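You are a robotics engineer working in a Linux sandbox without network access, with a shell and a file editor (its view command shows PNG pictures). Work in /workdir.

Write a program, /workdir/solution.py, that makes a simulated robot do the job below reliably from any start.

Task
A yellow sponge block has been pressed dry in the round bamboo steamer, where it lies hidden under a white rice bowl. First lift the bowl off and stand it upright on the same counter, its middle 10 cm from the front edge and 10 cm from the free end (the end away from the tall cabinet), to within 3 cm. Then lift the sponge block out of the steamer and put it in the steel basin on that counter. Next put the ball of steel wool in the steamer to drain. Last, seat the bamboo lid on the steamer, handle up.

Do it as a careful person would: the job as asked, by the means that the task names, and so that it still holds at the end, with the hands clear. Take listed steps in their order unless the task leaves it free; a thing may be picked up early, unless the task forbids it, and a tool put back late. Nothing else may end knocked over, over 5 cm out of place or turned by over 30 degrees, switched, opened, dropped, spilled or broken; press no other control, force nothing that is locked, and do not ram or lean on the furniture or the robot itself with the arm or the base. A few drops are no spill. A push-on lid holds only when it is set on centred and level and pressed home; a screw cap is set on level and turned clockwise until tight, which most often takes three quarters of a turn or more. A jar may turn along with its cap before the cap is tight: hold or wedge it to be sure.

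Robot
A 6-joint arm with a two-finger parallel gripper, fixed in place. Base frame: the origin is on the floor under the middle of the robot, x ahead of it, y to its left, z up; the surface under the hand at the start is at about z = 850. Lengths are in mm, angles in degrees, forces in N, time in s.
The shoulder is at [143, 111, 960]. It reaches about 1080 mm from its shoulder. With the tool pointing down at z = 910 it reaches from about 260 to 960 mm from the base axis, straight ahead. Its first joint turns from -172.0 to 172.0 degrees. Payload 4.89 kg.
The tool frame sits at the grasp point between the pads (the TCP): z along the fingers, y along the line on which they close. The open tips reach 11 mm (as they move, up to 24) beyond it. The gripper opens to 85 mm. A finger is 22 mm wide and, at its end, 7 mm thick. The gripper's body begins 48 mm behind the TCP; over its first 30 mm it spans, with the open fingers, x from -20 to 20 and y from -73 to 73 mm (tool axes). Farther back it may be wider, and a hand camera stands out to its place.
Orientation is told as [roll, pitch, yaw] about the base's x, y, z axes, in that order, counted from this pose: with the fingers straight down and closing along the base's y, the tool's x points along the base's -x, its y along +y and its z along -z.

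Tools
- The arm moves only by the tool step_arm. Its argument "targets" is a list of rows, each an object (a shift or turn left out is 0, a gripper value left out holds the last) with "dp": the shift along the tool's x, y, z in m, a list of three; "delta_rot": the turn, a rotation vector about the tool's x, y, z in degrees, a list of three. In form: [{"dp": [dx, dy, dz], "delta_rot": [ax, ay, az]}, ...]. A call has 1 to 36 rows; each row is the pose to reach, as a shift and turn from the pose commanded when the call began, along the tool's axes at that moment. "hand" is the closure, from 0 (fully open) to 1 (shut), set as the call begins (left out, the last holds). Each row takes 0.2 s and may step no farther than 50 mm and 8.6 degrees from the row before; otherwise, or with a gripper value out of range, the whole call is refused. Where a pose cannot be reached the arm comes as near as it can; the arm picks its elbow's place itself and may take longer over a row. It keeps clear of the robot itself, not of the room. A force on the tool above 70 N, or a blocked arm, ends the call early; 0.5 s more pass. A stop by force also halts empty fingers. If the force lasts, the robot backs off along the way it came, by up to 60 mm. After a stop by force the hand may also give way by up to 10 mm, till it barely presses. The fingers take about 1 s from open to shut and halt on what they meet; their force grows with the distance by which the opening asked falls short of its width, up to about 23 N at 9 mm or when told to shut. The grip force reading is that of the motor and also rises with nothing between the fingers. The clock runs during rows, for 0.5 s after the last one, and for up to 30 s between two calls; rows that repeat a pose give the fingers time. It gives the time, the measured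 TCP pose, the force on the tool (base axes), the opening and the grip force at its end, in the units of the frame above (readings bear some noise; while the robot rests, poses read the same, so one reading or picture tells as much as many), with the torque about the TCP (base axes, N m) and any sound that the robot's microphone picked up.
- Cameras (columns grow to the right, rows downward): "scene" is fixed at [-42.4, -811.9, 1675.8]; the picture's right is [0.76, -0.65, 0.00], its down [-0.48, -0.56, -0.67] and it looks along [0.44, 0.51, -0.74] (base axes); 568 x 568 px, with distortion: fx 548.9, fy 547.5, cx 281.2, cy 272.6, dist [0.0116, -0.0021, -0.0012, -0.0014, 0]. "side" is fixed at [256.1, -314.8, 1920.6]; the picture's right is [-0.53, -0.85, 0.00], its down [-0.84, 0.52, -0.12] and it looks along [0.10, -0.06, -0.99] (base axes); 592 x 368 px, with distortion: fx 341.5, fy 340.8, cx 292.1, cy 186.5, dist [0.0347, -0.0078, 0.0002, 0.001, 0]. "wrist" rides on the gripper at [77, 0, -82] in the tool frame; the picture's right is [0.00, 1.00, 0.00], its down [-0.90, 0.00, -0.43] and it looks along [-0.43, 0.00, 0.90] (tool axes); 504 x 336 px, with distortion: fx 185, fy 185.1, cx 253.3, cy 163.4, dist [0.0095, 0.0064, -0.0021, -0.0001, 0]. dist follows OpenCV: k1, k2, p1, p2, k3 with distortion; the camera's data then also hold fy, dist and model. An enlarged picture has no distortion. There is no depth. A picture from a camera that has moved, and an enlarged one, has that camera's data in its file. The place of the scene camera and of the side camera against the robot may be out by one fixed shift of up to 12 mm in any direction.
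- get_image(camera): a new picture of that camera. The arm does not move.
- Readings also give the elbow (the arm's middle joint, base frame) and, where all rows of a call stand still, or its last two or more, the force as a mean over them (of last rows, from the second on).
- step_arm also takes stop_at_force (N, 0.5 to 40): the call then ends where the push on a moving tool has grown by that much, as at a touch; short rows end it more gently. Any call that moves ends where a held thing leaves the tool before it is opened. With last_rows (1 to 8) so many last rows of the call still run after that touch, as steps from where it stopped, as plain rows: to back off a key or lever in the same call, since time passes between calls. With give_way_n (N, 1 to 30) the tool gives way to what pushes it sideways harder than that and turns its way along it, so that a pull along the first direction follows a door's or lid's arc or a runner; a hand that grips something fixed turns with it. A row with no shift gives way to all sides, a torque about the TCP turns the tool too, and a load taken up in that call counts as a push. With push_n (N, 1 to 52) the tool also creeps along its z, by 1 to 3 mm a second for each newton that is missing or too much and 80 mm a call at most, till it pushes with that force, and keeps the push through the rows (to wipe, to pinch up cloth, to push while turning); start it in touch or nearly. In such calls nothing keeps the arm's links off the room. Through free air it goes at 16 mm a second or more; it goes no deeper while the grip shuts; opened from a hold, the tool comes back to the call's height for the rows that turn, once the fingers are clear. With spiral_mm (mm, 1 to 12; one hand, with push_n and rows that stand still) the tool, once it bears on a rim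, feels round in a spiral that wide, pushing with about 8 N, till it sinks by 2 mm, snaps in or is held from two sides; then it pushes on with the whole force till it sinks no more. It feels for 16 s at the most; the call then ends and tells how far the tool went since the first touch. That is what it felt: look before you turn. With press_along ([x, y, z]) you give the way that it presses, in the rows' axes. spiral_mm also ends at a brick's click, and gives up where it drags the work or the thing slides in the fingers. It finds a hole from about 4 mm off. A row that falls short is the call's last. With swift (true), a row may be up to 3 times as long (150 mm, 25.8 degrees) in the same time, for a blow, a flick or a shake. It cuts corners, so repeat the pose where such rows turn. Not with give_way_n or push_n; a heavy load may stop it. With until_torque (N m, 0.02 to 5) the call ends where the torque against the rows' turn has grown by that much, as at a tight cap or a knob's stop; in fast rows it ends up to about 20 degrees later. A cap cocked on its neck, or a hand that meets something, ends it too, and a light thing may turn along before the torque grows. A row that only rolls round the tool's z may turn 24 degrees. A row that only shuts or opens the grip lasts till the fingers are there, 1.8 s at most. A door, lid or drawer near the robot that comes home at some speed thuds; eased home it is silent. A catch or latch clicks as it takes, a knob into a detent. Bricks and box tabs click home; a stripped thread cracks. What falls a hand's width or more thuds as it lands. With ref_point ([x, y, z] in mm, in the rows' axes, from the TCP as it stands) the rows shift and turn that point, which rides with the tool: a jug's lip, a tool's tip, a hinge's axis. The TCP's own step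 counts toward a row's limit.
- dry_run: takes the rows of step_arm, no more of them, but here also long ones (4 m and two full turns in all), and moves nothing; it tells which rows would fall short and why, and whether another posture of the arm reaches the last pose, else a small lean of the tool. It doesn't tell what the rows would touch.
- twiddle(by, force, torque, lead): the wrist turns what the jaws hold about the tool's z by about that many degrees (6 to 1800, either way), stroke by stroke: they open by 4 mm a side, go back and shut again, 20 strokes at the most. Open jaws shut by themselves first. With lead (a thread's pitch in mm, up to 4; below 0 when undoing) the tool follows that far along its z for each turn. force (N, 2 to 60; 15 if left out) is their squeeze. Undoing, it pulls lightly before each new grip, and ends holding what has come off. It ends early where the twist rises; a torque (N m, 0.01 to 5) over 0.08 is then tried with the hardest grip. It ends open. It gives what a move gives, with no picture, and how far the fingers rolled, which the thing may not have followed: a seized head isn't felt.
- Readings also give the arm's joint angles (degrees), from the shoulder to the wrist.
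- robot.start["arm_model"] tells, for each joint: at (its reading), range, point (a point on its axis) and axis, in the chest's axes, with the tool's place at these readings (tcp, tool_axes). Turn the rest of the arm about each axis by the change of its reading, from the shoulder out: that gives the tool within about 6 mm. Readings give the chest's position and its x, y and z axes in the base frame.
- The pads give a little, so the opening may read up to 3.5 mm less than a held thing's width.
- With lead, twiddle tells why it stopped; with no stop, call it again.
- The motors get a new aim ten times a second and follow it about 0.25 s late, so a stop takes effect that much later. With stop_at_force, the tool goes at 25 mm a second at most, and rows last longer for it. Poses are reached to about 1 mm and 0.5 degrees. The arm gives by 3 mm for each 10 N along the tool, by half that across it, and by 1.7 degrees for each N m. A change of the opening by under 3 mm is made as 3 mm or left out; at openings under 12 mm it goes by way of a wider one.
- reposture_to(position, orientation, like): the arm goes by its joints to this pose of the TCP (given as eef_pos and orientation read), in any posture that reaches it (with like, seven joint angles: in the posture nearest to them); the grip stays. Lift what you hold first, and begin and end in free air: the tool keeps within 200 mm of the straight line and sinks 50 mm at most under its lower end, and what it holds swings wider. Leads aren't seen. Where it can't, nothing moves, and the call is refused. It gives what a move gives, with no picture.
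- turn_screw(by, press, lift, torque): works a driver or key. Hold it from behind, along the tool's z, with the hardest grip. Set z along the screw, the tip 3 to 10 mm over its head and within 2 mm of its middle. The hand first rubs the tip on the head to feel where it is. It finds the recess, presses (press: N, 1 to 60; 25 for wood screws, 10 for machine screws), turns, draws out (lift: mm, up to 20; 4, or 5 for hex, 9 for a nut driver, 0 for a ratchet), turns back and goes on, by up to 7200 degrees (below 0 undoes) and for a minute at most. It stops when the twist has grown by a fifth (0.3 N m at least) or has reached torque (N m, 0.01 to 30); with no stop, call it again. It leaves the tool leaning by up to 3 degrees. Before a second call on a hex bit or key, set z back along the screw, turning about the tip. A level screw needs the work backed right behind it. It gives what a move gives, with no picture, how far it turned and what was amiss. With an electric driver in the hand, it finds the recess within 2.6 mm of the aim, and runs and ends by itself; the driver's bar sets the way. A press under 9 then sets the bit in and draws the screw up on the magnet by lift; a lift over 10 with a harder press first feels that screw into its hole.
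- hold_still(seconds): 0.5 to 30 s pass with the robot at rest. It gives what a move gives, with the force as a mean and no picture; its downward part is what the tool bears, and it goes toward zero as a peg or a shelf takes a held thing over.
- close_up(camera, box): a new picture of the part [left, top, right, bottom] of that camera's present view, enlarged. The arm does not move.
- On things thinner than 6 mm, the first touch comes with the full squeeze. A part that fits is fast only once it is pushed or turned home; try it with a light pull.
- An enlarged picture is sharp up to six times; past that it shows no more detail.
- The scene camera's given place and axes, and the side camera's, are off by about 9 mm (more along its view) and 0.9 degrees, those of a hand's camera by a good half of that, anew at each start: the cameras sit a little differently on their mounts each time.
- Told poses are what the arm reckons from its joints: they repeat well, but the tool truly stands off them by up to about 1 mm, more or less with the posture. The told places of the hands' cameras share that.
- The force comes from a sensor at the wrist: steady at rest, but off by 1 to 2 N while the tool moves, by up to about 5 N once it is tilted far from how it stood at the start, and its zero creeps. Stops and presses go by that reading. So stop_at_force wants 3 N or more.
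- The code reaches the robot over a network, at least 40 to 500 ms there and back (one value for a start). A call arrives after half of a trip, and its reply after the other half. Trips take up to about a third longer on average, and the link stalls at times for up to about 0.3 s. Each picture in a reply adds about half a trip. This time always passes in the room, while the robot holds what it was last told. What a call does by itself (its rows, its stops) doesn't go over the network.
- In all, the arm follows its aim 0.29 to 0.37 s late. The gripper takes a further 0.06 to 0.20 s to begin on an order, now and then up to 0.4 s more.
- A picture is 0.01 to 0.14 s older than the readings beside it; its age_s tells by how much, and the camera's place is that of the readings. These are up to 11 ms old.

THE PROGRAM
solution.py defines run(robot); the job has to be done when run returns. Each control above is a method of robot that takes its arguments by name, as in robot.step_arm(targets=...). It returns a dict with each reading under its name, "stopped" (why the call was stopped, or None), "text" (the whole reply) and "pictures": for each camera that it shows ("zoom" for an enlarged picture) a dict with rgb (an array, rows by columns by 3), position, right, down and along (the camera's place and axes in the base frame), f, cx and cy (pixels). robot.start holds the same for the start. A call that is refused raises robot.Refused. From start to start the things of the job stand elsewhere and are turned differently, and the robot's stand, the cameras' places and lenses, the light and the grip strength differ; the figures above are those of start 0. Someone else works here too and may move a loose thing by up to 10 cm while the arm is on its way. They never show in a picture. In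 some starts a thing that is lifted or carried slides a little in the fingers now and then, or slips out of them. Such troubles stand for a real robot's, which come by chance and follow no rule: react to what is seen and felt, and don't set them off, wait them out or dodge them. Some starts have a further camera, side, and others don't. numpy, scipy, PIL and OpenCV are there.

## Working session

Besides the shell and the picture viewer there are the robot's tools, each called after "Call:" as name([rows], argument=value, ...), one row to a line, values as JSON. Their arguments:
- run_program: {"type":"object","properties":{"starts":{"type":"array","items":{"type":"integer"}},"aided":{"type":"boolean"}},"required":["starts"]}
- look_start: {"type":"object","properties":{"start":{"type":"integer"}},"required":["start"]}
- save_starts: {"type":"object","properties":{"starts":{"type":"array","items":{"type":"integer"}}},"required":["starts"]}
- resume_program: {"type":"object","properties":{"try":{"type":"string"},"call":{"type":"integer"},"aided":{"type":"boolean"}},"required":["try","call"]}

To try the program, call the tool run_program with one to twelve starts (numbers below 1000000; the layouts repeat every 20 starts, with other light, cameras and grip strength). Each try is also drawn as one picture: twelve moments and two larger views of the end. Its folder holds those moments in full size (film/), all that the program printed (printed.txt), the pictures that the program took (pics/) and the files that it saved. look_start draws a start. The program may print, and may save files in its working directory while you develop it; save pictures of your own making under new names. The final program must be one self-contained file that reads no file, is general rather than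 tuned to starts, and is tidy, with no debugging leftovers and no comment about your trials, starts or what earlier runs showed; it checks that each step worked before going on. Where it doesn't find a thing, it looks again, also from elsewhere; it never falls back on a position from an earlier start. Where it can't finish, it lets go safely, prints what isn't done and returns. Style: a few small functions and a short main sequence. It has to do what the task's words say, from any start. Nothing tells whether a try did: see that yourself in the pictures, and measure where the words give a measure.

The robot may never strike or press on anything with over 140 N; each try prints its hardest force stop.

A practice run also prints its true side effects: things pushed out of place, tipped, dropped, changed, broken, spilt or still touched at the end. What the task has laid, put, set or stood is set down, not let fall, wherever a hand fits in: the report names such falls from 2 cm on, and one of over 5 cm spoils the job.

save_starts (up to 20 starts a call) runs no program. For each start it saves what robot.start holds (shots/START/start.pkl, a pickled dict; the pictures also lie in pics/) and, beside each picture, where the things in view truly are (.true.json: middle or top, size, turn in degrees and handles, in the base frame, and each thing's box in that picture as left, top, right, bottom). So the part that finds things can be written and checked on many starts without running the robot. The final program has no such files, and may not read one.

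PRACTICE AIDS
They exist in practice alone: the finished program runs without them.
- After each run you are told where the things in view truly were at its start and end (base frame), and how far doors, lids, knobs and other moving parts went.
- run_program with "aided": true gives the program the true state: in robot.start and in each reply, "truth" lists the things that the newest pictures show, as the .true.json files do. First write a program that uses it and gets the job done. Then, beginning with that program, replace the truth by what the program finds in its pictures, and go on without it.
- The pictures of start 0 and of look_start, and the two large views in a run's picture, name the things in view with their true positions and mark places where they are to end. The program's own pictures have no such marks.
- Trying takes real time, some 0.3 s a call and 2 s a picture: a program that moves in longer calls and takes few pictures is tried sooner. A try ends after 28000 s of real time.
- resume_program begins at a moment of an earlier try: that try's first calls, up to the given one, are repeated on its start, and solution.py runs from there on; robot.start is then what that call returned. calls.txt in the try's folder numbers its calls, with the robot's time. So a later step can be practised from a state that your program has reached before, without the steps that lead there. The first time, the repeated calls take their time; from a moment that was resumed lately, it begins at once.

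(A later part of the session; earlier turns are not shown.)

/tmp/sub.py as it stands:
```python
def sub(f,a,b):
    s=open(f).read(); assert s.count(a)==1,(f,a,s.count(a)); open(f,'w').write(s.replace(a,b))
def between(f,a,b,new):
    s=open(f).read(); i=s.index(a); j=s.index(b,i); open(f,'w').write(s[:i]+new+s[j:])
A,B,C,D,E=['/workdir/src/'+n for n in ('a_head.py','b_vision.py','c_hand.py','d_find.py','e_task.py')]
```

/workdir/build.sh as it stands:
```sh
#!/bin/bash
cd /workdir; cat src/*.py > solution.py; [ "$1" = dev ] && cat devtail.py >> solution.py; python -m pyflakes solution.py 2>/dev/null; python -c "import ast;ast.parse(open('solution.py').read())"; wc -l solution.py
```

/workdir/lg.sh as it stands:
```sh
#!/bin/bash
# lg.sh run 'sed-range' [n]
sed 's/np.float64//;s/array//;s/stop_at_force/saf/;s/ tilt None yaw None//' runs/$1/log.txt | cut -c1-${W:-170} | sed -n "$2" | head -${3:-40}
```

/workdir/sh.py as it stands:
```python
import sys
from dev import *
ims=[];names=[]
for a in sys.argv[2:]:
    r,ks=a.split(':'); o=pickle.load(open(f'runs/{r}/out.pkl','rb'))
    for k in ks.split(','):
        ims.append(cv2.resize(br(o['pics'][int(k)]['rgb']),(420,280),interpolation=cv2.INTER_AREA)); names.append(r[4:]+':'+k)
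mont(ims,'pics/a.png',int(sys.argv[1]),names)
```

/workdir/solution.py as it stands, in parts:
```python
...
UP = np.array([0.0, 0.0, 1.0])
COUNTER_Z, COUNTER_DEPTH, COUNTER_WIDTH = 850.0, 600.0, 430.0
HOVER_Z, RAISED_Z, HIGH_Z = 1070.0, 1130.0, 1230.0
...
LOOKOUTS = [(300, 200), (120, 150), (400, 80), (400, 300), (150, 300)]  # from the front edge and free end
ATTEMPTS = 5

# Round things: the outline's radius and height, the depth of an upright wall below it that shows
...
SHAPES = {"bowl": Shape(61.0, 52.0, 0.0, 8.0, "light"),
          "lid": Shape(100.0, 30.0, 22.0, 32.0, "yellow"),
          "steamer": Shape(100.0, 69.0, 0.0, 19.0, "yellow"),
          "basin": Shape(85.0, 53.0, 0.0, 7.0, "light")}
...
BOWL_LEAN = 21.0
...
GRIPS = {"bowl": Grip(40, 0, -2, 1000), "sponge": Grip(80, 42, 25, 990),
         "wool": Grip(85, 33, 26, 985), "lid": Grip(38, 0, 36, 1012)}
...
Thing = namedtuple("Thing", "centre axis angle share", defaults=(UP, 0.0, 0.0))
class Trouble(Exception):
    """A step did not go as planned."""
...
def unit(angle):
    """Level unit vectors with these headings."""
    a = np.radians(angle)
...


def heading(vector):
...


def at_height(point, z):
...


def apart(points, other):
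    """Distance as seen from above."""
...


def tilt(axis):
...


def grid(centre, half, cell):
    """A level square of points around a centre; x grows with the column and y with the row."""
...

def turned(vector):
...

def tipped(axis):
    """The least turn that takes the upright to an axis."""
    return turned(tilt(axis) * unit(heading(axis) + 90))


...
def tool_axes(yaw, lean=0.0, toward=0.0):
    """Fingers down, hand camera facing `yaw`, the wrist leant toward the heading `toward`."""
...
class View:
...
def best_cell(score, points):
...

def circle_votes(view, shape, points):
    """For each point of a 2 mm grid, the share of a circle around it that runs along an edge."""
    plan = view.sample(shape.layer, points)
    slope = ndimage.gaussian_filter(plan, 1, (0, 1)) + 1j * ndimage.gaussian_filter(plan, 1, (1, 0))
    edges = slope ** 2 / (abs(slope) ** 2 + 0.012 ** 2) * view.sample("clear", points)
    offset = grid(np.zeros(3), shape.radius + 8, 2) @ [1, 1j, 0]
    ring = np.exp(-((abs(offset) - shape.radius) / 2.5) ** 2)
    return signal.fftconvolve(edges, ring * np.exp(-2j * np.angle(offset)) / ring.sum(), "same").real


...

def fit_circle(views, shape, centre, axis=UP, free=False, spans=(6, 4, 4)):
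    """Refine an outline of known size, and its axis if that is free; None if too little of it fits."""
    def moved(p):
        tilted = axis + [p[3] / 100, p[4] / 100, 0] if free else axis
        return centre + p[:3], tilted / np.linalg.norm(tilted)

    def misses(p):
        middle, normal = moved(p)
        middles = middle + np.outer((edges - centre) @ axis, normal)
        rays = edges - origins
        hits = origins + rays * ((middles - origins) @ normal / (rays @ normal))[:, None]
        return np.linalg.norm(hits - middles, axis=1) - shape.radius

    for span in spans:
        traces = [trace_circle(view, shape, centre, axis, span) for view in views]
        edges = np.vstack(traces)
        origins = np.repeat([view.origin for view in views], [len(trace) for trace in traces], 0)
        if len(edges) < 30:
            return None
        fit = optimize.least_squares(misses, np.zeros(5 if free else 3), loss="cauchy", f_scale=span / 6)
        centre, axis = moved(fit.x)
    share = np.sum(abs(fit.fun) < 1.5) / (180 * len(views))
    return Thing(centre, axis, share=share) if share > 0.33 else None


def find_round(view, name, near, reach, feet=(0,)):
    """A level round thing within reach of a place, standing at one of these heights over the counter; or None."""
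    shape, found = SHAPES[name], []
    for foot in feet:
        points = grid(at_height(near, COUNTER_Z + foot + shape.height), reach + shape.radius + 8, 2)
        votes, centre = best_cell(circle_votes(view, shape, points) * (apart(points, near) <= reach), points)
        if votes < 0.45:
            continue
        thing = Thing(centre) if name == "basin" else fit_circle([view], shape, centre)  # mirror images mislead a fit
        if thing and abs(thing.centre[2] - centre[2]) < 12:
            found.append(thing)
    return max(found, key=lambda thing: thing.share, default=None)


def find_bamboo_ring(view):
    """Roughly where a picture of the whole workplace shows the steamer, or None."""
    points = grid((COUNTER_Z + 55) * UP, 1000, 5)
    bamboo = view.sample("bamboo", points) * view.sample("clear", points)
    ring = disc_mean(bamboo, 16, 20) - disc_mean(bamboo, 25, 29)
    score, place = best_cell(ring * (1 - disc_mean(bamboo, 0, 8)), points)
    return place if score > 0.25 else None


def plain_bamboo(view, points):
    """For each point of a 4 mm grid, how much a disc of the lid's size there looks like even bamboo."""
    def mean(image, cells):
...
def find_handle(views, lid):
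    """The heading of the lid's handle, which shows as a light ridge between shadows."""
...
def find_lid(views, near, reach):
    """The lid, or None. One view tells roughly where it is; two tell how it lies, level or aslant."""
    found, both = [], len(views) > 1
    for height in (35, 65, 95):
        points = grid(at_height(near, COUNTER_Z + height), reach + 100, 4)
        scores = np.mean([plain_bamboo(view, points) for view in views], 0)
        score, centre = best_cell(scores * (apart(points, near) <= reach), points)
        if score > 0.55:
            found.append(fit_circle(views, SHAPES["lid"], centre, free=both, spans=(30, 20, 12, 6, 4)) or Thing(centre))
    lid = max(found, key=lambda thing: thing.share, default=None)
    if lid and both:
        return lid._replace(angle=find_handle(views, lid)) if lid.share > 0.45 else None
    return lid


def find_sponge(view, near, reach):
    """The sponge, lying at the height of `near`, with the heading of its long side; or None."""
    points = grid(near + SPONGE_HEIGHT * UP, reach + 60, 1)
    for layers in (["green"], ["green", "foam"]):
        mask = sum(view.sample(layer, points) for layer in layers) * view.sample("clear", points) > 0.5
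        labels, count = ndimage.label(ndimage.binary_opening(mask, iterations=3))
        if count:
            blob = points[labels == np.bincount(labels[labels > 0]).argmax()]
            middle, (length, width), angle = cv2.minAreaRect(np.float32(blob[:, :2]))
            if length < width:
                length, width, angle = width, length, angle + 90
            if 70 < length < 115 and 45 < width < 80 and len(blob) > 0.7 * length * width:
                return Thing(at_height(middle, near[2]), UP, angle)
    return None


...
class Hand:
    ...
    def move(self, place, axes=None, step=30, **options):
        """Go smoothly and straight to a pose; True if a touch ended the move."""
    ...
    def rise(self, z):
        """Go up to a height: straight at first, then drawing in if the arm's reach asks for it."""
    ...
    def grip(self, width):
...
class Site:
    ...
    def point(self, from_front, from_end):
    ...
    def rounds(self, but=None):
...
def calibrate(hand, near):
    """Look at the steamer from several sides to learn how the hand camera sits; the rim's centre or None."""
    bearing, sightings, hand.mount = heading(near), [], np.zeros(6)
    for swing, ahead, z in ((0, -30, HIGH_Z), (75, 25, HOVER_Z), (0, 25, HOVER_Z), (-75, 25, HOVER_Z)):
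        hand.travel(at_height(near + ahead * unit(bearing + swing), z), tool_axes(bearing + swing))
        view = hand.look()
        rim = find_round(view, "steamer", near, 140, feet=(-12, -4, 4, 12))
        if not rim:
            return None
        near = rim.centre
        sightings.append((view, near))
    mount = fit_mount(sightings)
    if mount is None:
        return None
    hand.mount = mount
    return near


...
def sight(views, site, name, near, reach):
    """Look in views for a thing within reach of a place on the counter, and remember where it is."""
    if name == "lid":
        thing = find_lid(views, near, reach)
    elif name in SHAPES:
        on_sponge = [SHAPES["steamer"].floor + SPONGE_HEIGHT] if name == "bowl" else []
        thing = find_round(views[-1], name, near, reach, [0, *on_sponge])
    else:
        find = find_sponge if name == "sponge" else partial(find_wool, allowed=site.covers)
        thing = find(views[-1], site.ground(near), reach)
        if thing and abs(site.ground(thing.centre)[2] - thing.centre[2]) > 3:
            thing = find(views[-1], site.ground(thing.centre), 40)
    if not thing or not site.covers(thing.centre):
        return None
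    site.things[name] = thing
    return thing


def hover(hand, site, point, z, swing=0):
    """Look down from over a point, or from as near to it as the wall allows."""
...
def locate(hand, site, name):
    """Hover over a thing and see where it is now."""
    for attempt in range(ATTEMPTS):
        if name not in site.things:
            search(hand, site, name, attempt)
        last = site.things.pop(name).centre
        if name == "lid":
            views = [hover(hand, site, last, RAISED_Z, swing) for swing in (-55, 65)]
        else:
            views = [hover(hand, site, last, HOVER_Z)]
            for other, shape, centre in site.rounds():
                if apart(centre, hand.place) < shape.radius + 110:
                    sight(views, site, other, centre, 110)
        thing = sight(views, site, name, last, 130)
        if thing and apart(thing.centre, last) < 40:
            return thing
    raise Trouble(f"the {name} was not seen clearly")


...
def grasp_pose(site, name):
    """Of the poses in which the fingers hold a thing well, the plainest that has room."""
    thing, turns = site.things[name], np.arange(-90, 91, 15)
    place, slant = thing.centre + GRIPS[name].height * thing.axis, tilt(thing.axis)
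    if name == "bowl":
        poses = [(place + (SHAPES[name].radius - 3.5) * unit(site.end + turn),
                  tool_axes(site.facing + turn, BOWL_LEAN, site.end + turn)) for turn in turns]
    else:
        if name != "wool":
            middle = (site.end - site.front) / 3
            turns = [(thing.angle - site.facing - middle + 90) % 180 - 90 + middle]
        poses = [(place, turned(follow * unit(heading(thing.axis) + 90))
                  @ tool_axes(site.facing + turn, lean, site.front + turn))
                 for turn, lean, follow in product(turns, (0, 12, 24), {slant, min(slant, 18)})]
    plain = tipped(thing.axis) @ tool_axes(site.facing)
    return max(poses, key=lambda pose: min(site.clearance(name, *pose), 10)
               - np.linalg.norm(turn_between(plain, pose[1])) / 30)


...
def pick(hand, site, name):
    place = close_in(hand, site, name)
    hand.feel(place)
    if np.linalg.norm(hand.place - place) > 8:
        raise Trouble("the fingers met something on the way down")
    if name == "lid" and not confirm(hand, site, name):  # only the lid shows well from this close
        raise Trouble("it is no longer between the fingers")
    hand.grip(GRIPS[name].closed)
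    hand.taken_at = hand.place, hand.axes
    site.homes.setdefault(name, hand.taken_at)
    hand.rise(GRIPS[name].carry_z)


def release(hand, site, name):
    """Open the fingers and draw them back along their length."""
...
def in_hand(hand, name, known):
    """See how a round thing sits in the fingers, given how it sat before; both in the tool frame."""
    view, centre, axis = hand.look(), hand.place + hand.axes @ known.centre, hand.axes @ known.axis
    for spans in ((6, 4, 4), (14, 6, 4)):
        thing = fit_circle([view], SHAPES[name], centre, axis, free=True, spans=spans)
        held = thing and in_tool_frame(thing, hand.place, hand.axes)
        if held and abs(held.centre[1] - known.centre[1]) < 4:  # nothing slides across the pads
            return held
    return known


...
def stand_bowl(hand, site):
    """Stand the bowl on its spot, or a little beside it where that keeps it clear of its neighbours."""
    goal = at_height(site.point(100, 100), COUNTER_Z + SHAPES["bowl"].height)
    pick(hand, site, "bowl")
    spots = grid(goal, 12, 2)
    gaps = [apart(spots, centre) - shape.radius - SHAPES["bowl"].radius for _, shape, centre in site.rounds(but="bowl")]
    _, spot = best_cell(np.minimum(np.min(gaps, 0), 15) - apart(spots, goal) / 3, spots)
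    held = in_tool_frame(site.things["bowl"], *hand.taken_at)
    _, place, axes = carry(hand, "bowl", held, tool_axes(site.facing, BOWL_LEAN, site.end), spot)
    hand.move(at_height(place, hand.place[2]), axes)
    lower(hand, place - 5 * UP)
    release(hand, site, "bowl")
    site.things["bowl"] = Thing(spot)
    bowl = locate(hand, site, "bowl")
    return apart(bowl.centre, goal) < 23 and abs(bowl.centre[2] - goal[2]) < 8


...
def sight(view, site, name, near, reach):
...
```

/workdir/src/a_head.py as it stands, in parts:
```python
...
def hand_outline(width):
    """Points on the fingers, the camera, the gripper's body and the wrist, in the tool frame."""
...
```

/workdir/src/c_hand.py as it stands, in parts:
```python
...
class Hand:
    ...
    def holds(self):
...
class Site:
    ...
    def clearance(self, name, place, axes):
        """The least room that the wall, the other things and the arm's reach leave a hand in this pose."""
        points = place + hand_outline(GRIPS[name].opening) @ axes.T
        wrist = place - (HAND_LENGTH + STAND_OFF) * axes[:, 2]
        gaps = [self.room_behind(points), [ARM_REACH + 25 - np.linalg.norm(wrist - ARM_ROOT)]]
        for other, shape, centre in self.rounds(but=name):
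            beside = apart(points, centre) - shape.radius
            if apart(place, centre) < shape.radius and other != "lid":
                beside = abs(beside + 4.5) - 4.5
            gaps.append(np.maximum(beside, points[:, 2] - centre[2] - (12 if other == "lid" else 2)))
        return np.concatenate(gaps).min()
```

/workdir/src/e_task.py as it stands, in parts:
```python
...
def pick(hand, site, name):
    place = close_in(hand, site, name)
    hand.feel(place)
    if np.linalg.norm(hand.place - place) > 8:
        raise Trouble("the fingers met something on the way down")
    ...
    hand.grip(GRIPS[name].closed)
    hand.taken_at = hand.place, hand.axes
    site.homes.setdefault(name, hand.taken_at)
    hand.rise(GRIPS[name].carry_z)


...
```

```bash
cd /workdir && python - <<'EOF'
exec(open('/tmp/sub.py').read())
sub(B,'''def fit_circle(views, shape, centre, axis=UP, free=False, spans=(6, 4, 4)):''','''def fit_circle(views, shape, centre, axis=UP, free=False, spans=FINE):''')
sub(B,'''    return Thing(centre, axis, share=share) if share > 0.33 else None''','''    return Thing(centre, axis, share=share) if share > (0.45 if len(views) > 1 else 0.33) else None''')
between(B,'def find_round','def find_bamboo_ring','''def find_round(views, name, near, reach, feet=(0,)):
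    """A round thing that stands about so high over the counter, or None. Two views also tell its tilt."""
    shape, found = SHAPES[name], []
    for foot in feet:
        points = grid(at_height(near, COUNTER_Z + foot + shape.height), reach + shape.radius + 8, 2)
        scores = np.mean([circle_votes(view, shape, points) for view in views], 0)
        score, centre = best_cell(scores * (apart(points, near) <= reach), points)
        if score < 0.42:
            continue
        if name == "basin":  # its mirror images would mislead a fit
            found.append(Thing(centre))
        elif len(views) > 1:
            found.append(fit_circle(views, shape, centre, free=True, spans=COARSE[1:]))
        elif (thing := fit_circle(views, shape, centre)) and abs(thing.centre[2] - centre[2]) < 12:
            found.append(thing)
    return clearest(found)


''')
sub(B,'''def circle_votes(''','''def clearest(things):
    return max(filter(None, things), key=lambda thing: thing.share, default=None)


def circle_votes(''')
between(B,'    found, both = [], len(views) > 1','def find_sponge','''    found, free = [], len(views) > 1
    for height in (35, 65, 95):
        points = grid(at_height(near, COUNTER_Z + height), reach + 100, 4)
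        scores = np.mean([plain_bamboo(view, points) for view in views], 0)
        score, centre = best_cell(scores * (apart(points, near) <= reach), points)
        if score > 0.55:
            found += [fit_circle(views, SHAPES["lid"], centre, free=free, spans=COARSE), None if free else Thing(centre)]
    lid = clearest(found)
    return lid._replace(angle=find_handle(views, lid)) if lid and free else lid


''')
sub(A,'ATTEMPTS = 5\n','FINE, COARSE = (6, 4, 4), (30, 20, 12, 6, 4)  # how far off an outline is sought, pass by pass\nATTEMPTS = 5\n')
sub(D,'find_round(view, "steamer"','find_round([view], "steamer"')
sub(D,'find_round(views[-1], name','find_round(views, name')
between(D,'        if name == "lid":\n            views','        thing = sight(views, site, name, last, 130)','''        looks = [(RAISED_Z, -55), (RAISED_Z, 65)] if name in ("bowl", "lid") else [(HOVER_Z, 0)]
        views = [hover(hand, site, last, *look) for look in looks]
        for other, shape, centre in site.rounds():
            if name != "lid" and apart(centre, hand.place) < shape.radius + 110:  # the lid may cover others
                sight(views[-1:], site, other, centre, 110)
''')
sub(D,'''    if name == "lid":
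        again''','''    if name in SHAPES:
        again''')
between(E,'    thing, turns = site.things[name]','    return max(poses','''    thing, turns = site.things[name], np.arange(-90, 91, 15)
    place, slant, plain = thing.centre + GRIPS[name].height * thing.axis, tipped(thing.axis), tool_axes(site.facing)
    if name == "bowl":
        poses = [(place + (SHAPES[name].radius - 3.5) * slant @ unit(site.end + turn),
                  slant @ tool_axes(site.facing + turn, BOWL_LEAN, site.end + turn)) for turn in turns]
    else:
        if name != "wool":
            middle = (site.end - site.front) / 3
            turns = [(thing.angle - site.facing - middle + 90) % 180 - 90 + middle]
        poses = [(place, follow @ tool_axes(site.facing + turn, lean, site.front + turn))
                 for turn, lean, follow in product(turns, (0, 12, 24), (slant, tipped(thing.axis, most=18)))]
        plain = slant @ plain
''')
sub(A,'''def tipped(axis):
    """The least turn that takes the upright to an axis."""
    return turned(tilt(axis) * unit(heading(axis) + 90))''','''def tipped(axis, most=180):
    """The shortest turn from the upright to an axis, or only so many degrees of it."""
    return turned(min(tilt(axis), most) * unit(heading(axis) + 90))''')
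sub(E,'''    hand.rise(GRIPS[name].carry_z)


def release''','''    hand.rise(max(GRIPS[name].carry_z, place[2] + 50))


def release''')
sub(E,'for spans in ((6, 4, 4), (14, 6, 4)):','for spans in (FINE, COARSE[2:]):')
sub(E,'abs(bowl.centre[2] - goal[2]) < 8','abs(bowl.centre[2] - goal[2]) < 8 and tilt(bowl.axis) < 6')
EOF
cat > exp3.py <<'EOF'

_pick = pick; DROPS = set()
def pick(hand, site, name):
    _pick(hand, site, name)
    if name not in DROPS and name == 'bowl':
        DROPS.add(name)
        rng = np.random.default_rng(int(abs(hand.place[0] * 1000)))
        hand.move(hand.place + rng.uniform(0, 50) * unit(heading(site.point(100, 45) - hand.place)) + rng.uniform(-10, 5) * UP); hand.grip(40); hand.grip(40)
        raise Trouble(f'practice drop')
EOF
./build.sh dev && cat exp3.py >> solution.py
```

```text
858 solution.py
```

Call:
run_program(starts=[43,52,41,57,58,48], aided=true)

```text
start 43: the program ran to its end; ended at 309 s after 122 calls; force stops 0; side effects: none; picture: runs/016_start43/film.png
truly, at the start (base frame, mm): white rice bowl middle [381.0, -381.0, 924.0], turned 135.0 degrees; top of the drawer unit top [405.0, -542.0, 850.0], turned 135.0 degrees; sponge middle [381.0, -381.0, 882.0]; steel basin middle [332.0, -631.0, 877.0], turned -42.0 degrees; steel scourer middle [469.0, -738.0, 865.0]; bamboo steamer middle [381.0, -381.0, 886.0], turned 135.0 degrees; steamer lid middle [560.0, -542.0, 876.0], turned 36.0 degrees
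truly, at the end (base frame, mm): white rice bowl middle [185.0, -480.0, 877.0], turned 41.0 degrees; top of the drawer unit top [405.0, -542.0, 850.0], turned 135.0 degrees; sponge middle [333.0, -630.0, 871.0]; steel basin middle [332.0, -631.0, 877.0], turned -42.0 degrees; steel scourer middle [380.0, -383.0, 881.0]; bamboo steamer middle [380.0, -382.0, 886.0], turned 135.0 degrees; steamer lid middle [379.0, -382.0, 939.0], turned 36.0 degrees; kettle lid middle [711.0, -223.0, 1065.0], turned to -0.0 degrees (shut 0.0, open 82.0); kettle switch middle [605.0, -192.0, 888.0], turned to 0.0 degrees (shut 0.0, open 14.0); kettle middle [691.0, -243.0, 964.0], turned -135.0 degrees; top drawer unit drawer middle [354.0, -489.0, 741.0], slid to 0.0 (shut 0.0, open 495.0)
truly, parts that move: kettle lid turns from 0 (shut) to 82 (open) degrees: -0 at the start, -0 to -0 on the way, -0 at the end; kettle switch turns from 0 (shut) to 14 (open) degrees: 0 at the start, 0 to 0 on the way, 0 at the end; top drawer unit drawer slides from 0 (shut) to 495 (open) mm: 0 at the start, 0 to 0 on the way, 0 at the end; second drawer unit drawer slides from 0 (shut) to 495 (open) mm: 0 at the start, 0 to 0 on the way, 0 at the end; third drawer unit drawer slides from 0 (shut) to 495 (open) mm: 0 at the start, 0 to 0 on the way, 0 at the end
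Trouble with the bowl: practice drop.
All four steps are done.

start 52: the program ran to its end; ended at 191 s after 92 calls; force stops 0; side effects: steamer was pushed out of place; white rice bowl was let fall 4 cm into its place; picture: runs/016_start52/film.png
truly, at the start (base frame, mm): white rice bowl middle [408.0, -267.0, 924.0], turned 135.0 degrees; top of the drawer unit top [476.0, -472.0, 850.0], turned 135.0 degrees; sponge middle [408.0, -267.0, 882.0]; steel basin middle [387.0, -514.0, 877.0], turned 135.0 degrees; steel scourer middle [516.0, -689.0, 865.0]; bamboo steamer middle [408.0, -267.0, 886.0], turned 135.0 degrees; steamer lid middle [663.0, -576.0, 876.0], turned 121.0 degrees; kettle lid middle [781.0, -153.0, 1065.0], turned to -0.0 degrees (shut 0.0, open 82.0); kettle switch middle [676.0, -121.0, 888.0], turned to 0.0 degrees (shut 0.0, open 14.0); kettle middle [761.0, -172.0, 964.0], turned -135.0 degrees; kettle base middle [783.0, -150.0, 861.0], turned -135.0 degrees
truly, at the end (base frame, mm): white rice bowl middle [403.0, -274.0, 877.0], turned 141.0 degrees; top of the drawer unit top [476.0, -472.0, 850.0], turned 135.0 degrees; sponge middle [267.0, -388.0, 882.0]; steel basin middle [385.0, -527.0, 877.0], turned 147.0 degrees; steel scourer middle [516.0, -689.0, 865.0]; bamboo steamer middle [279.0, -373.0, 886.0], turned 140.0 degrees; steamer lid middle [663.0, -576.0, 876.0], turned 121.0 degrees; top drawer unit drawer middle [425.0, -418.0, 741.0], slid to 0.0 (shut 0.0, open 495.0); second drawer unit drawer middle [425.0, -418.0, 606.0], slid to 0.0 (shut 0.0, open 495.0); kettle switch middle [676.0, -121.0, 888.0], turned to 0.0 degrees (shut 0.0, open 14.0)
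truly, parts that move: kettle lid turns from 0 (shut) to 82 (open) degrees: -0 at the start, -0 to -0 on the way, -0 at the end; kettle switch turns from 0 (shut) to 14 (open) degrees: 0 at the start, 0 to 0 on the way, 0 at the end; top drawer unit drawer slides from 0 (shut) to 495 (open) mm: 0 at the start, 0 to 0 on the way, 0 at the end; second drawer unit drawer slides from 0 (shut) to 495 (open) mm: 0 at the start, 0 to 0 on the way, 0 at the end
Trouble with the bowl: practice drop.
Trouble with the bowl: something is in the way.
Trouble with the bowl: the fingers met something on the way down.
Trouble with the bowl: the fingers met something on the way down.
Trouble with the bowl: the fingers met something on the way down.
Stopped: the bowl could not be put in its place. Not done: bowl, sponge, wool, lid.

start 41: the program ran to its end; ended at 318 s after 134 calls; force stops 0; side effects: none; picture: runs/016_start41/film.png
truly, at the start (base frame, mm): white rice bowl middle [342.0, -379.0, 924.0], turned 135.0 degrees; top of the drawer unit top [405.0, -542.0, 850.0], turned 135.0 degrees; sponge middle [342.0, -379.0, 882.0]; steel basin middle [321.0, -626.0, 877.0], turned 135.0 degrees; steel scourer middle [427.0, -728.0, 865.0]; bamboo steamer middle [342.0, -379.0, 886.0], turned 135.0 degrees; steamer lid middle [593.0, -577.0, 876.0], turned -53.0 degrees
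truly, at the end (base frame, mm): white rice bowl middle [185.0, -483.0, 877.0], turned 137.0 degrees; top of the drawer unit top [405.0, -542.0, 850.0], turned 135.0 degrees; sponge middle [321.0, -626.0, 871.0]; steel basin middle [321.0, -626.0, 877.0], turned 135.0 degrees; steel scourer middle [344.0, -378.0, 881.0]; bamboo steamer middle [343.0, -377.0, 886.0], turned 135.0 degrees; steamer lid middle [343.0, -379.0, 939.0], turned -54.0 degrees; kettle switch middle [605.0, -192.0, 888.0], turned to 0.0 degrees (shut 0.0, open 14.0); top drawer unit drawer middle [354.0, -489.0, 741.0], slid to 0.0 (shut 0.0, open 495.0); kettle lid middle [711.0, -223.0, 1065.0], turned to -0.0 degrees (shut 0.0, open 82.0); kettle middle [691.0, -243.0, 964.0], turned -135.0 degrees
truly, parts that move: top drawer unit drawer slides from 0 (shut) to 495 (open) mm: 0 at the start, 0 to 0 on the way, 0 at the end; kettle switch turns from 0 (shut) to 14 (open) degrees: 0 at the start, 0 to 0 on the way, 0 at the end; kettle lid turns from 0 (shut) to 82 (open) degrees: -0 at the start, -0 to -0 on the way, -0 at the end; second drawer unit drawer slides from 0 (shut) to 495 (open) mm: 0 at the start, 0 to 0 on the way, 0 at the end
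Trouble with the bowl: practice drop.
Trouble with the lid: stopped in row 5: the held thing left the tool; the commanded pose is now the measured one.
All four steps are done.

start 57: the program ran to its end; ended at 262 s after 118 calls; force stops 0; side effects: none; picture: runs/016_start57/film.png
truly, at the start (base frame, mm): white rice bowl middle [409.0, -338.0, 924.0], turned 135.0 degrees; top of the drawer unit top [441.0, -507.0, 850.0], turned 135.0 degrees; sponge middle [409.0, -338.0, 882.0]; steel basin middle [354.0, -602.0, 877.0], turned 20.0 degrees; steel scourer middle [541.0, -749.0, 865.0]; bamboo steamer middle [409.0, -338.0, 886.0], turned 135.0 degrees; steamer lid middle [635.0, -564.0, 876.0], turned 135.0 degrees; kettle lid middle [746.0, -188.0, 1065.0], turned to -0.0 degrees (shut 0.0, open 82.0); kettle switch middle [641.0, -156.0, 888.0], turned to 0.0 degrees (shut 0.0, open 14.0); kettle middle [726.0, -208.0, 964.0], turned -135.0 degrees; kettle base middle [748.0, -185.0, 861.0], turned -135.0 degrees
truly, at the end (base frame, mm): white rice bowl middle [220.0, -446.0, 877.0], turned 136.0 degrees; top of the drawer unit top [441.0, -507.0, 850.0], turned 135.0 degrees; sponge middle [354.0, -604.0, 872.0]; steel basin middle [354.0, -603.0, 877.0], turned 20.0 degrees; steel scourer middle [402.0, -329.0, 881.0]; bamboo steamer middle [408.0, -336.0, 886.0], turned 137.0 degrees; steamer lid middle [407.0, -336.0, 939.0], turned 136.0 degrees; kettle lid middle [746.0, -188.0, 1065.0], turned to -0.0 degrees (shut 0.0, open 82.0); kettle switch middle [641.0, -156.0, 888.0], turned to 0.0 degrees (shut 0.0, open 14.0); kettle middle [726.0, -208.0, 964.0], turned -135.0 degrees; top drawer unit drawer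 middle [390.0, -453.0, 741.0], slid to 0.0 (shut 0.0, open 495.0)
truly, parts that move: kettle lid turns from 0 (shut) to 82 (open) degrees: -0 at the start, -0 to -0 on the way, -0 at the end; kettle switch turns from 0 (shut) to 14 (open) degrees: 0 at the start, 0 to 0 on the way, 0 at the end; top drawer unit drawer slides from 0 (shut) to 495 (open) mm: 0 at the start, 0 to 0 on the way, 0 at the end; second drawer unit drawer slides from 0 (shut) to 495 (open) mm: 0 at the start, 0 to 0 on the way, 0 at the end; third drawer unit drawer slides from 0 (shut) to 495 (open) mm: 0 at the start, 0 to 0 on the way, 0 at the end
Trouble with the bowl: practice drop.
All four steps are done.

start 58: the program ran to its end; ended at 239 s after 119 calls; force stops 0; side effects: none; picture: runs/016_start58/film.png
truly, at the start (base frame, mm): white rice bowl middle [368.0, -297.0, 924.0], turned 135.0 degrees; top of the drawer unit top [441.0, -507.0, 850.0], turned 135.0 degrees; sponge middle [368.0, -297.0, 882.0]; steel basin middle [346.0, -544.0, 877.0], turned 135.0 degrees; steel scourer middle [476.0, -775.0, 865.0]; bamboo steamer middle [368.0, -297.0, 886.0], turned 135.0 degrees; steamer lid middle [638.0, -570.0, 876.0], turned -118.0 degrees; kettle lid middle [746.0, -188.0, 1065.0], turned to -0.0 degrees (shut 0.0, open 82.0); kettle switch middle [641.0, -156.0, 888.0], turned to 0.0 degrees (shut 0.0, open 14.0); kettle middle [726.0, -208.0, 964.0], turned -135.0 degrees; kettle base middle [748.0, -185.0, 861.0], turned -135.0 degrees
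truly, at the end (base frame, mm): white rice bowl middle [220.0, -442.0, 877.0], turned 137.0 degrees; top of the drawer unit top [441.0, -507.0, 850.0], turned 135.0 degrees; sponge middle [367.0, -301.0, 899.0]; steel basin middle [346.0, -544.0, 877.0], turned 135.0 degrees; steel scourer middle [476.0, -775.0, 865.0]; bamboo steamer middle [360.0, -296.0, 886.0], turned 132.0 degrees; steamer lid middle [638.0, -570.0, 876.0], turned -118.0 degrees; kettle lid middle [746.0, -188.0, 1065.0], turned to -0.0 degrees (shut 0.0, open 82.0)
truly, parts that move: kettle lid turns from 0 (shut) to 82 (open) degrees: -0 at the start, -0 to -0 on the way, -0 at the end; kettle switch turns from 0 (shut) to 14 (open) degrees: 0 at the start, 0 to 0 on the way, 0 at the end; top drawer unit drawer slides from 0 (shut) to 495 (open) mm: 0 at the start, 0 to 0 on the way, 0 at the end; second drawer unit drawer slides from 0 (shut) to 495 (open) mm: 0 at the start, 0 to 0 on the way, 0 at the end
Trouble with the bowl: practice drop.
Trouble with the sponge: the sponge was not found.
Trouble with the sponge: the sponge was not found.
Trouble with the sponge: the sponge was not found.
Trouble with the sponge: the sponge was not found.
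Trouble with the sponge: the sponge was not found.
Stopped: the sponge could not be put in its place. Not done: sponge, wool, lid.

start 48: the program ran to its end; ended at 253 s after 122 calls; force stops 0; side effects: none; picture: runs/016_start48/film.png
truly, at the start (base frame, mm): white rice bowl middle [411.0, -310.0, 924.0], turned 135.0 degrees; top of the drawer unit top [441.0, -507.0, 850.0], turned 135.0 degrees; sponge middle [411.0, -310.0, 882.0]; steel basin middle [401.0, -629.0, 877.0], turned -72.0 degrees; steel scourer middle [598.0, -733.0, 865.0]; bamboo steamer middle [411.0, -310.0, 886.0], turned 135.0 degrees; steamer lid middle [606.0, -476.0, 876.0], turned 132.0 degrees; kettle lid middle [746.0, -188.0, 1065.0], turned to -0.0 degrees (shut 0.0, open 82.0); kettle switch middle [641.0, -156.0, 888.0], turned to 0.0 degrees (shut 0.0, open 14.0); kettle middle [726.0, -208.0, 964.0], turned -135.0 degrees; kettle base middle [748.0, -185.0, 861.0], turned -135.0 degrees
truly, at the end (base frame, mm): white rice bowl middle [222.0, -447.0, 877.0], turned 47.0 degrees; top of the drawer unit top [441.0, -507.0, 850.0], turned 135.0 degrees; sponge middle [401.0, -630.0, 872.0]; steel basin middle [401.0, -629.0, 877.0], turned -72.0 degrees; steel scourer middle [399.0, -302.0, 881.0]; bamboo steamer middle [410.0, -311.0, 886.0], turned 135.0 degrees; steamer lid middle [410.0, -311.0, 939.0], turned 134.0 degrees; kettle lid middle [746.0, -188.0, 1065.0], turned to -0.0 degrees (shut 0.0, open 82.0); kettle switch middle [641.0, -156.0, 888.0], turned to 0.0 degrees (shut 0.0, open 14.0); kettle middle [726.0, -208.0, 964.0], turned -135.0 degrees; top drawer unit drawer middle [390.0, -453.0, 741.0], slid to 0.0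 (shut 0.0, open 495.0)
truly, parts that move: kettle lid turns from 0 (shut) to 82 (open) degrees: -0 at the start, -0 to -0 on the way, -0 at the end; kettle switch turns from 0 (shut) to 14 (open) degrees: 0 at the start, 0 to 0 on the way, 0 at the end; top drawer unit drawer slides from 0 (shut) to 495 (open) mm: 0 at the start, 0 to 0 on the way, 0 at the end; second drawer unit drawer slides from 0 (shut) to 495 (open) mm: 0 at the start, 0 to 0 on the way, 0 at the end; third drawer unit drawer slides from 0 (shut) to 495 (open) mm: 0 at the start, 0 to 0 on the way, 0 at the end
Trouble with the bowl: practice drop.
All four steps are done.
```

```bash
cd /workdir && ./lg.sh 016_start52 '/practice drop/,$p' 32 | grep -v "PIC\|hold" | tail -19; grep -h "grasp bowl" runs/016_*/log.txt; python sh.py 3 016_start52:13,14,15 016_start58:18,19,20
```

```text
    sight bowl 130 [ 377.6 -294.9  947.4] t10.6 a0 s0.97 err [-4.4 -2.9] true [382.0, -292.0, 922.0] tilt 11 yaw 135.0
    grasp bowl [ 338.3 -335.   934.8] lean 32 yaw -44 clear 3
34 t68 step 15 {'hand': 0.53} [365.4, -308.0, 1130.1] [31.5, -0.2, -44.2] F [-0.9, 2.1, -1.9] [-0.06, -0.21, -0.15] w 40.1 0.0 j7 -38.9  
35 t70 step 7  [312.2, -360.3, 994.1] [31.7, -0.1, -44.5] F [-0.3, 2.5, -1.4] [-0.16, -0.12, -0.15] w 40.1 0.0 j7 -46.5  
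37 t76 step 25 {'saf': 4} [338.6, -335.1, 935.0] [31.7, -0.1, -44.5] F [-1.0, 2.0, -2.2] [-0.07, -0.24, -0.17] w 40.1 0.0 j7 -42.9  
38 t83 step 4 {'hand': 1.0} [338.0, -335.5, 936.5] [31.4, -0.1, -44.7] F [-1.3, 2.2, 2.1] [-0.23, -0.14, -0.27] w 16.3 43.4 j7 -42.6  
39 t85 step 6  [338.4, -334.7, 997.5] [31.2, -0.1, -44.5] F [-0.5, 2.3, -6.1] [-0.28, 0.02, -0.17] w 16.0 42.5 j7 -42.5  
40 t87 step 10  [215.6, -452.8, 998.7] [21.4, 0.1, -44.4] F [-0.3, 1.8, -1.5] [-0.2, -0.03, -0.1] w 5.1 41.0 j7 -52.0  
    in_hand bowl  [ 1.9 55.3 28.2] tilt 1.1 err [-1.5  0.7] true [259.0, -408.0, 967.0] tilt 1 yaw 137.0
42 t89 step 3  [213.7, -456.4, 1000.1] [21.2, 0.1, -44.4] F [-0.7, 2.0, -1.5] [-0.22, -0.07, -0.1] w 5.1 40.7 j7 -52.1  
    in_hand bowl  [ 2.2 54.8 28. ] tilt 0.7 err [-2.1  0.8] true [257.0, -412.0, 968.0] tilt 1 yaw 137.0
44 t90 step 3  [214.7, -456.0, 1000.5] [21.0, 0.1, -44.4] F [-0.8, 1.7, -2.0] [-0.18, -0.1, -0.11] w 5.1 40.7 j7 -51.9  
45 t94 step 36 {'saf': 4} [214.6, -455.8, 972.2] [21.0, 0.1, -44.4] F [-1.2, 1.6, -1.2] [-0.16, -0.14, -0.1] w 5.1 41.1 j7 -51.9 stopped in row 14: the force on the tool 
PRINT Trouble with the bowl: something is in the way.
47 t96 step 3  [214.8, -456.0, 999.9] [20.8, 0.1, -44.5] F [-0.7, 1.7, -3.0] [-0.18, -0.09, -0.12] w 5.1 40.7 j7 -51.8  
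48 t99 step 9  [366.7, -307.8, 1000.5] [21.0, -0.4, -44.5] F [-1.1, 1.4, -2.6] [-0.18, -0.11, -0.1] w 5.1 40.9 j7 -31.4  
49 t100 step 3  [366.3, -306.8, 997.8] [21.0, -0.4, -44.5] F [-1.7, 1.5, -2.7] [-0.19, -0.21, -0.12] w 5.1 40.4 j7 -31.3  
50 t104 step 20 {'saf': 4} [366.2, -307.8, 946.6] [21.3, -0.6, -44.5] F [-0.7, 1.4, -0.9] [-0.1, -0.08, -0.06] w 5.1 41.3 j7 -31.7 stopped in row 19: the force on the too
51 t106 step 4 {'hand': 0.53} [366.2, -308.1, 948.5] [21.0, -0.6, -44.4] F [-2.3, 0.4, 3.4] [-0.17, -0.07, -0.09] w 40.9 0.9 j7 -31.5  
    grasp bowl [ 301.  -420.1  949.6] lean 21 yaw -45 clear 10
    grasp bowl [ 270.1 -446.9  945.8] lean 23 yaw -45 clear 8
    grasp bowl [ 351.8 -429.9  947.9] lean 21 yaw -30 clear 9
    grasp bowl [ 388.7 -444.8  945.4] lean 23 yaw 45 clear 4
    grasp bowl [ 381.5 -359.8  946.2] lean 21 yaw -30 clear 8
    grasp bowl [ 437.9 -363.4  946.5] lean 21 yaw 45 clear 7
    grasp bowl [ 366.8 -307.2  947.9] lean 21 yaw -44 clear 10
    grasp bowl [ 338.3 -335.   934.8] lean 32 yaw -44 clear 3
    grasp bowl [ 373.8 -323.2  901. ] lean 20 yaw -29 clear -3
    grasp bowl [ 373.9 -323.2  901.3] lean 21 yaw -29 clear -3
    grasp bowl [ 373.7 -323.2  900.8] lean 20 yaw -29 clear -3
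    grasp bowl [ 368.2 -379.   949.3] lean 21 yaw -45 clear 10
    grasp bowl [ 338.7 -406.7  936.7] lean 31 yaw -45 clear 2
    grasp bowl [ 325.9 -337.   946.8] lean 21 yaw -45 clear 9
    grasp bowl [ 296.8 -365.8  938.7] lean 27 yaw -45 clear 6
```

View /workdir/pics/a.png

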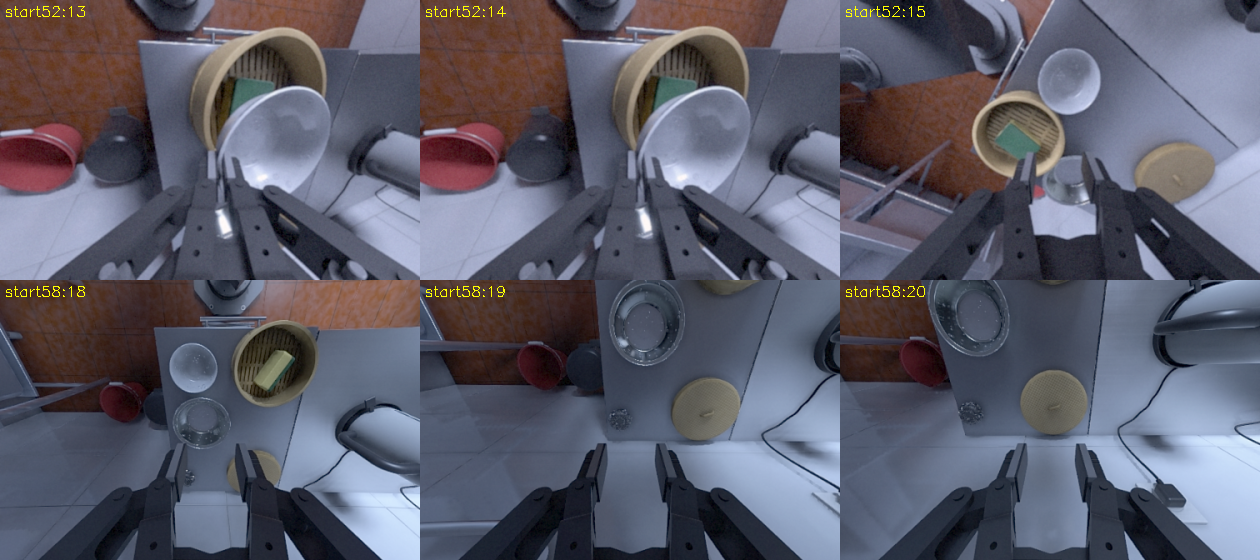

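```bash
cd /workdir && grep -h -A1 "stop_at_force': 4" runs/01[1-6]_*/log.txt | grep "'hand'" | sed -E "s/.*'hand': ([0-9.]+).* w ([0-9.]+) .*/\1 \2/" | sort -n | awk '{a[$1]=a[$1]" "$2} END{for(k in a){n=split(a[k],x," "); mn=999;mx=0; for(i=1;i<=n;i++){if(x[i]+0<mn)mn=x[i]+0; if(x[i]+0>mx)mx=x[i]+0}; print k,n,mn,mx}}'; grep -h "'hand': 1.0" runs/01[1-6]_*/log.txt | sed -E "s/.* w ([0-9.]+) .*/\1/" | sort -n | uniq -c | awk '{printf "%s:%s ",$2,$1}'
python - <<'EOF'
exec(open('/tmp/sub.py').read())
sub(C,'''        points = place + hand_outline(GRIPS[name].opening) @ axes.T
''','''        widths = np.linspace(GRIPS[name].closed, GRIPS[name].opening, 4)
        points = place + np.vstack([hand_outline(width) for width in widths]) @ axes.T
''')
sub(E,'''    hand.taken_at = hand.place, hand.axes
''','''    if not hand.holds() or hand.width > GRIPS[name].closed + 12:
        raise Trouble("the fingers have not closed on it as they should")
    hand.taken_at = hand.place, hand.axes
''')
EOF
./build.sh dev
```

```text
1.0 52 4 16.3
0.51 33 43.2 45.6
0.06 29 79.9 80.8
0.61 30 32 35.6
0.53 32 39.9 40.9
0.55 22 38 38.5
0.0 28 84.7 85.3
0.0:18 4.0:1 4.1:1 4.3:1 4.4:1 4.8:1 5.1:12 5.2:21 5.3:10 5.7:1 7.5:1 7.6:9 7.7:4 7.9:4 8.0:41 8.1:7 14.9:1 15.5:1 16.3:1 861 solution.py
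```

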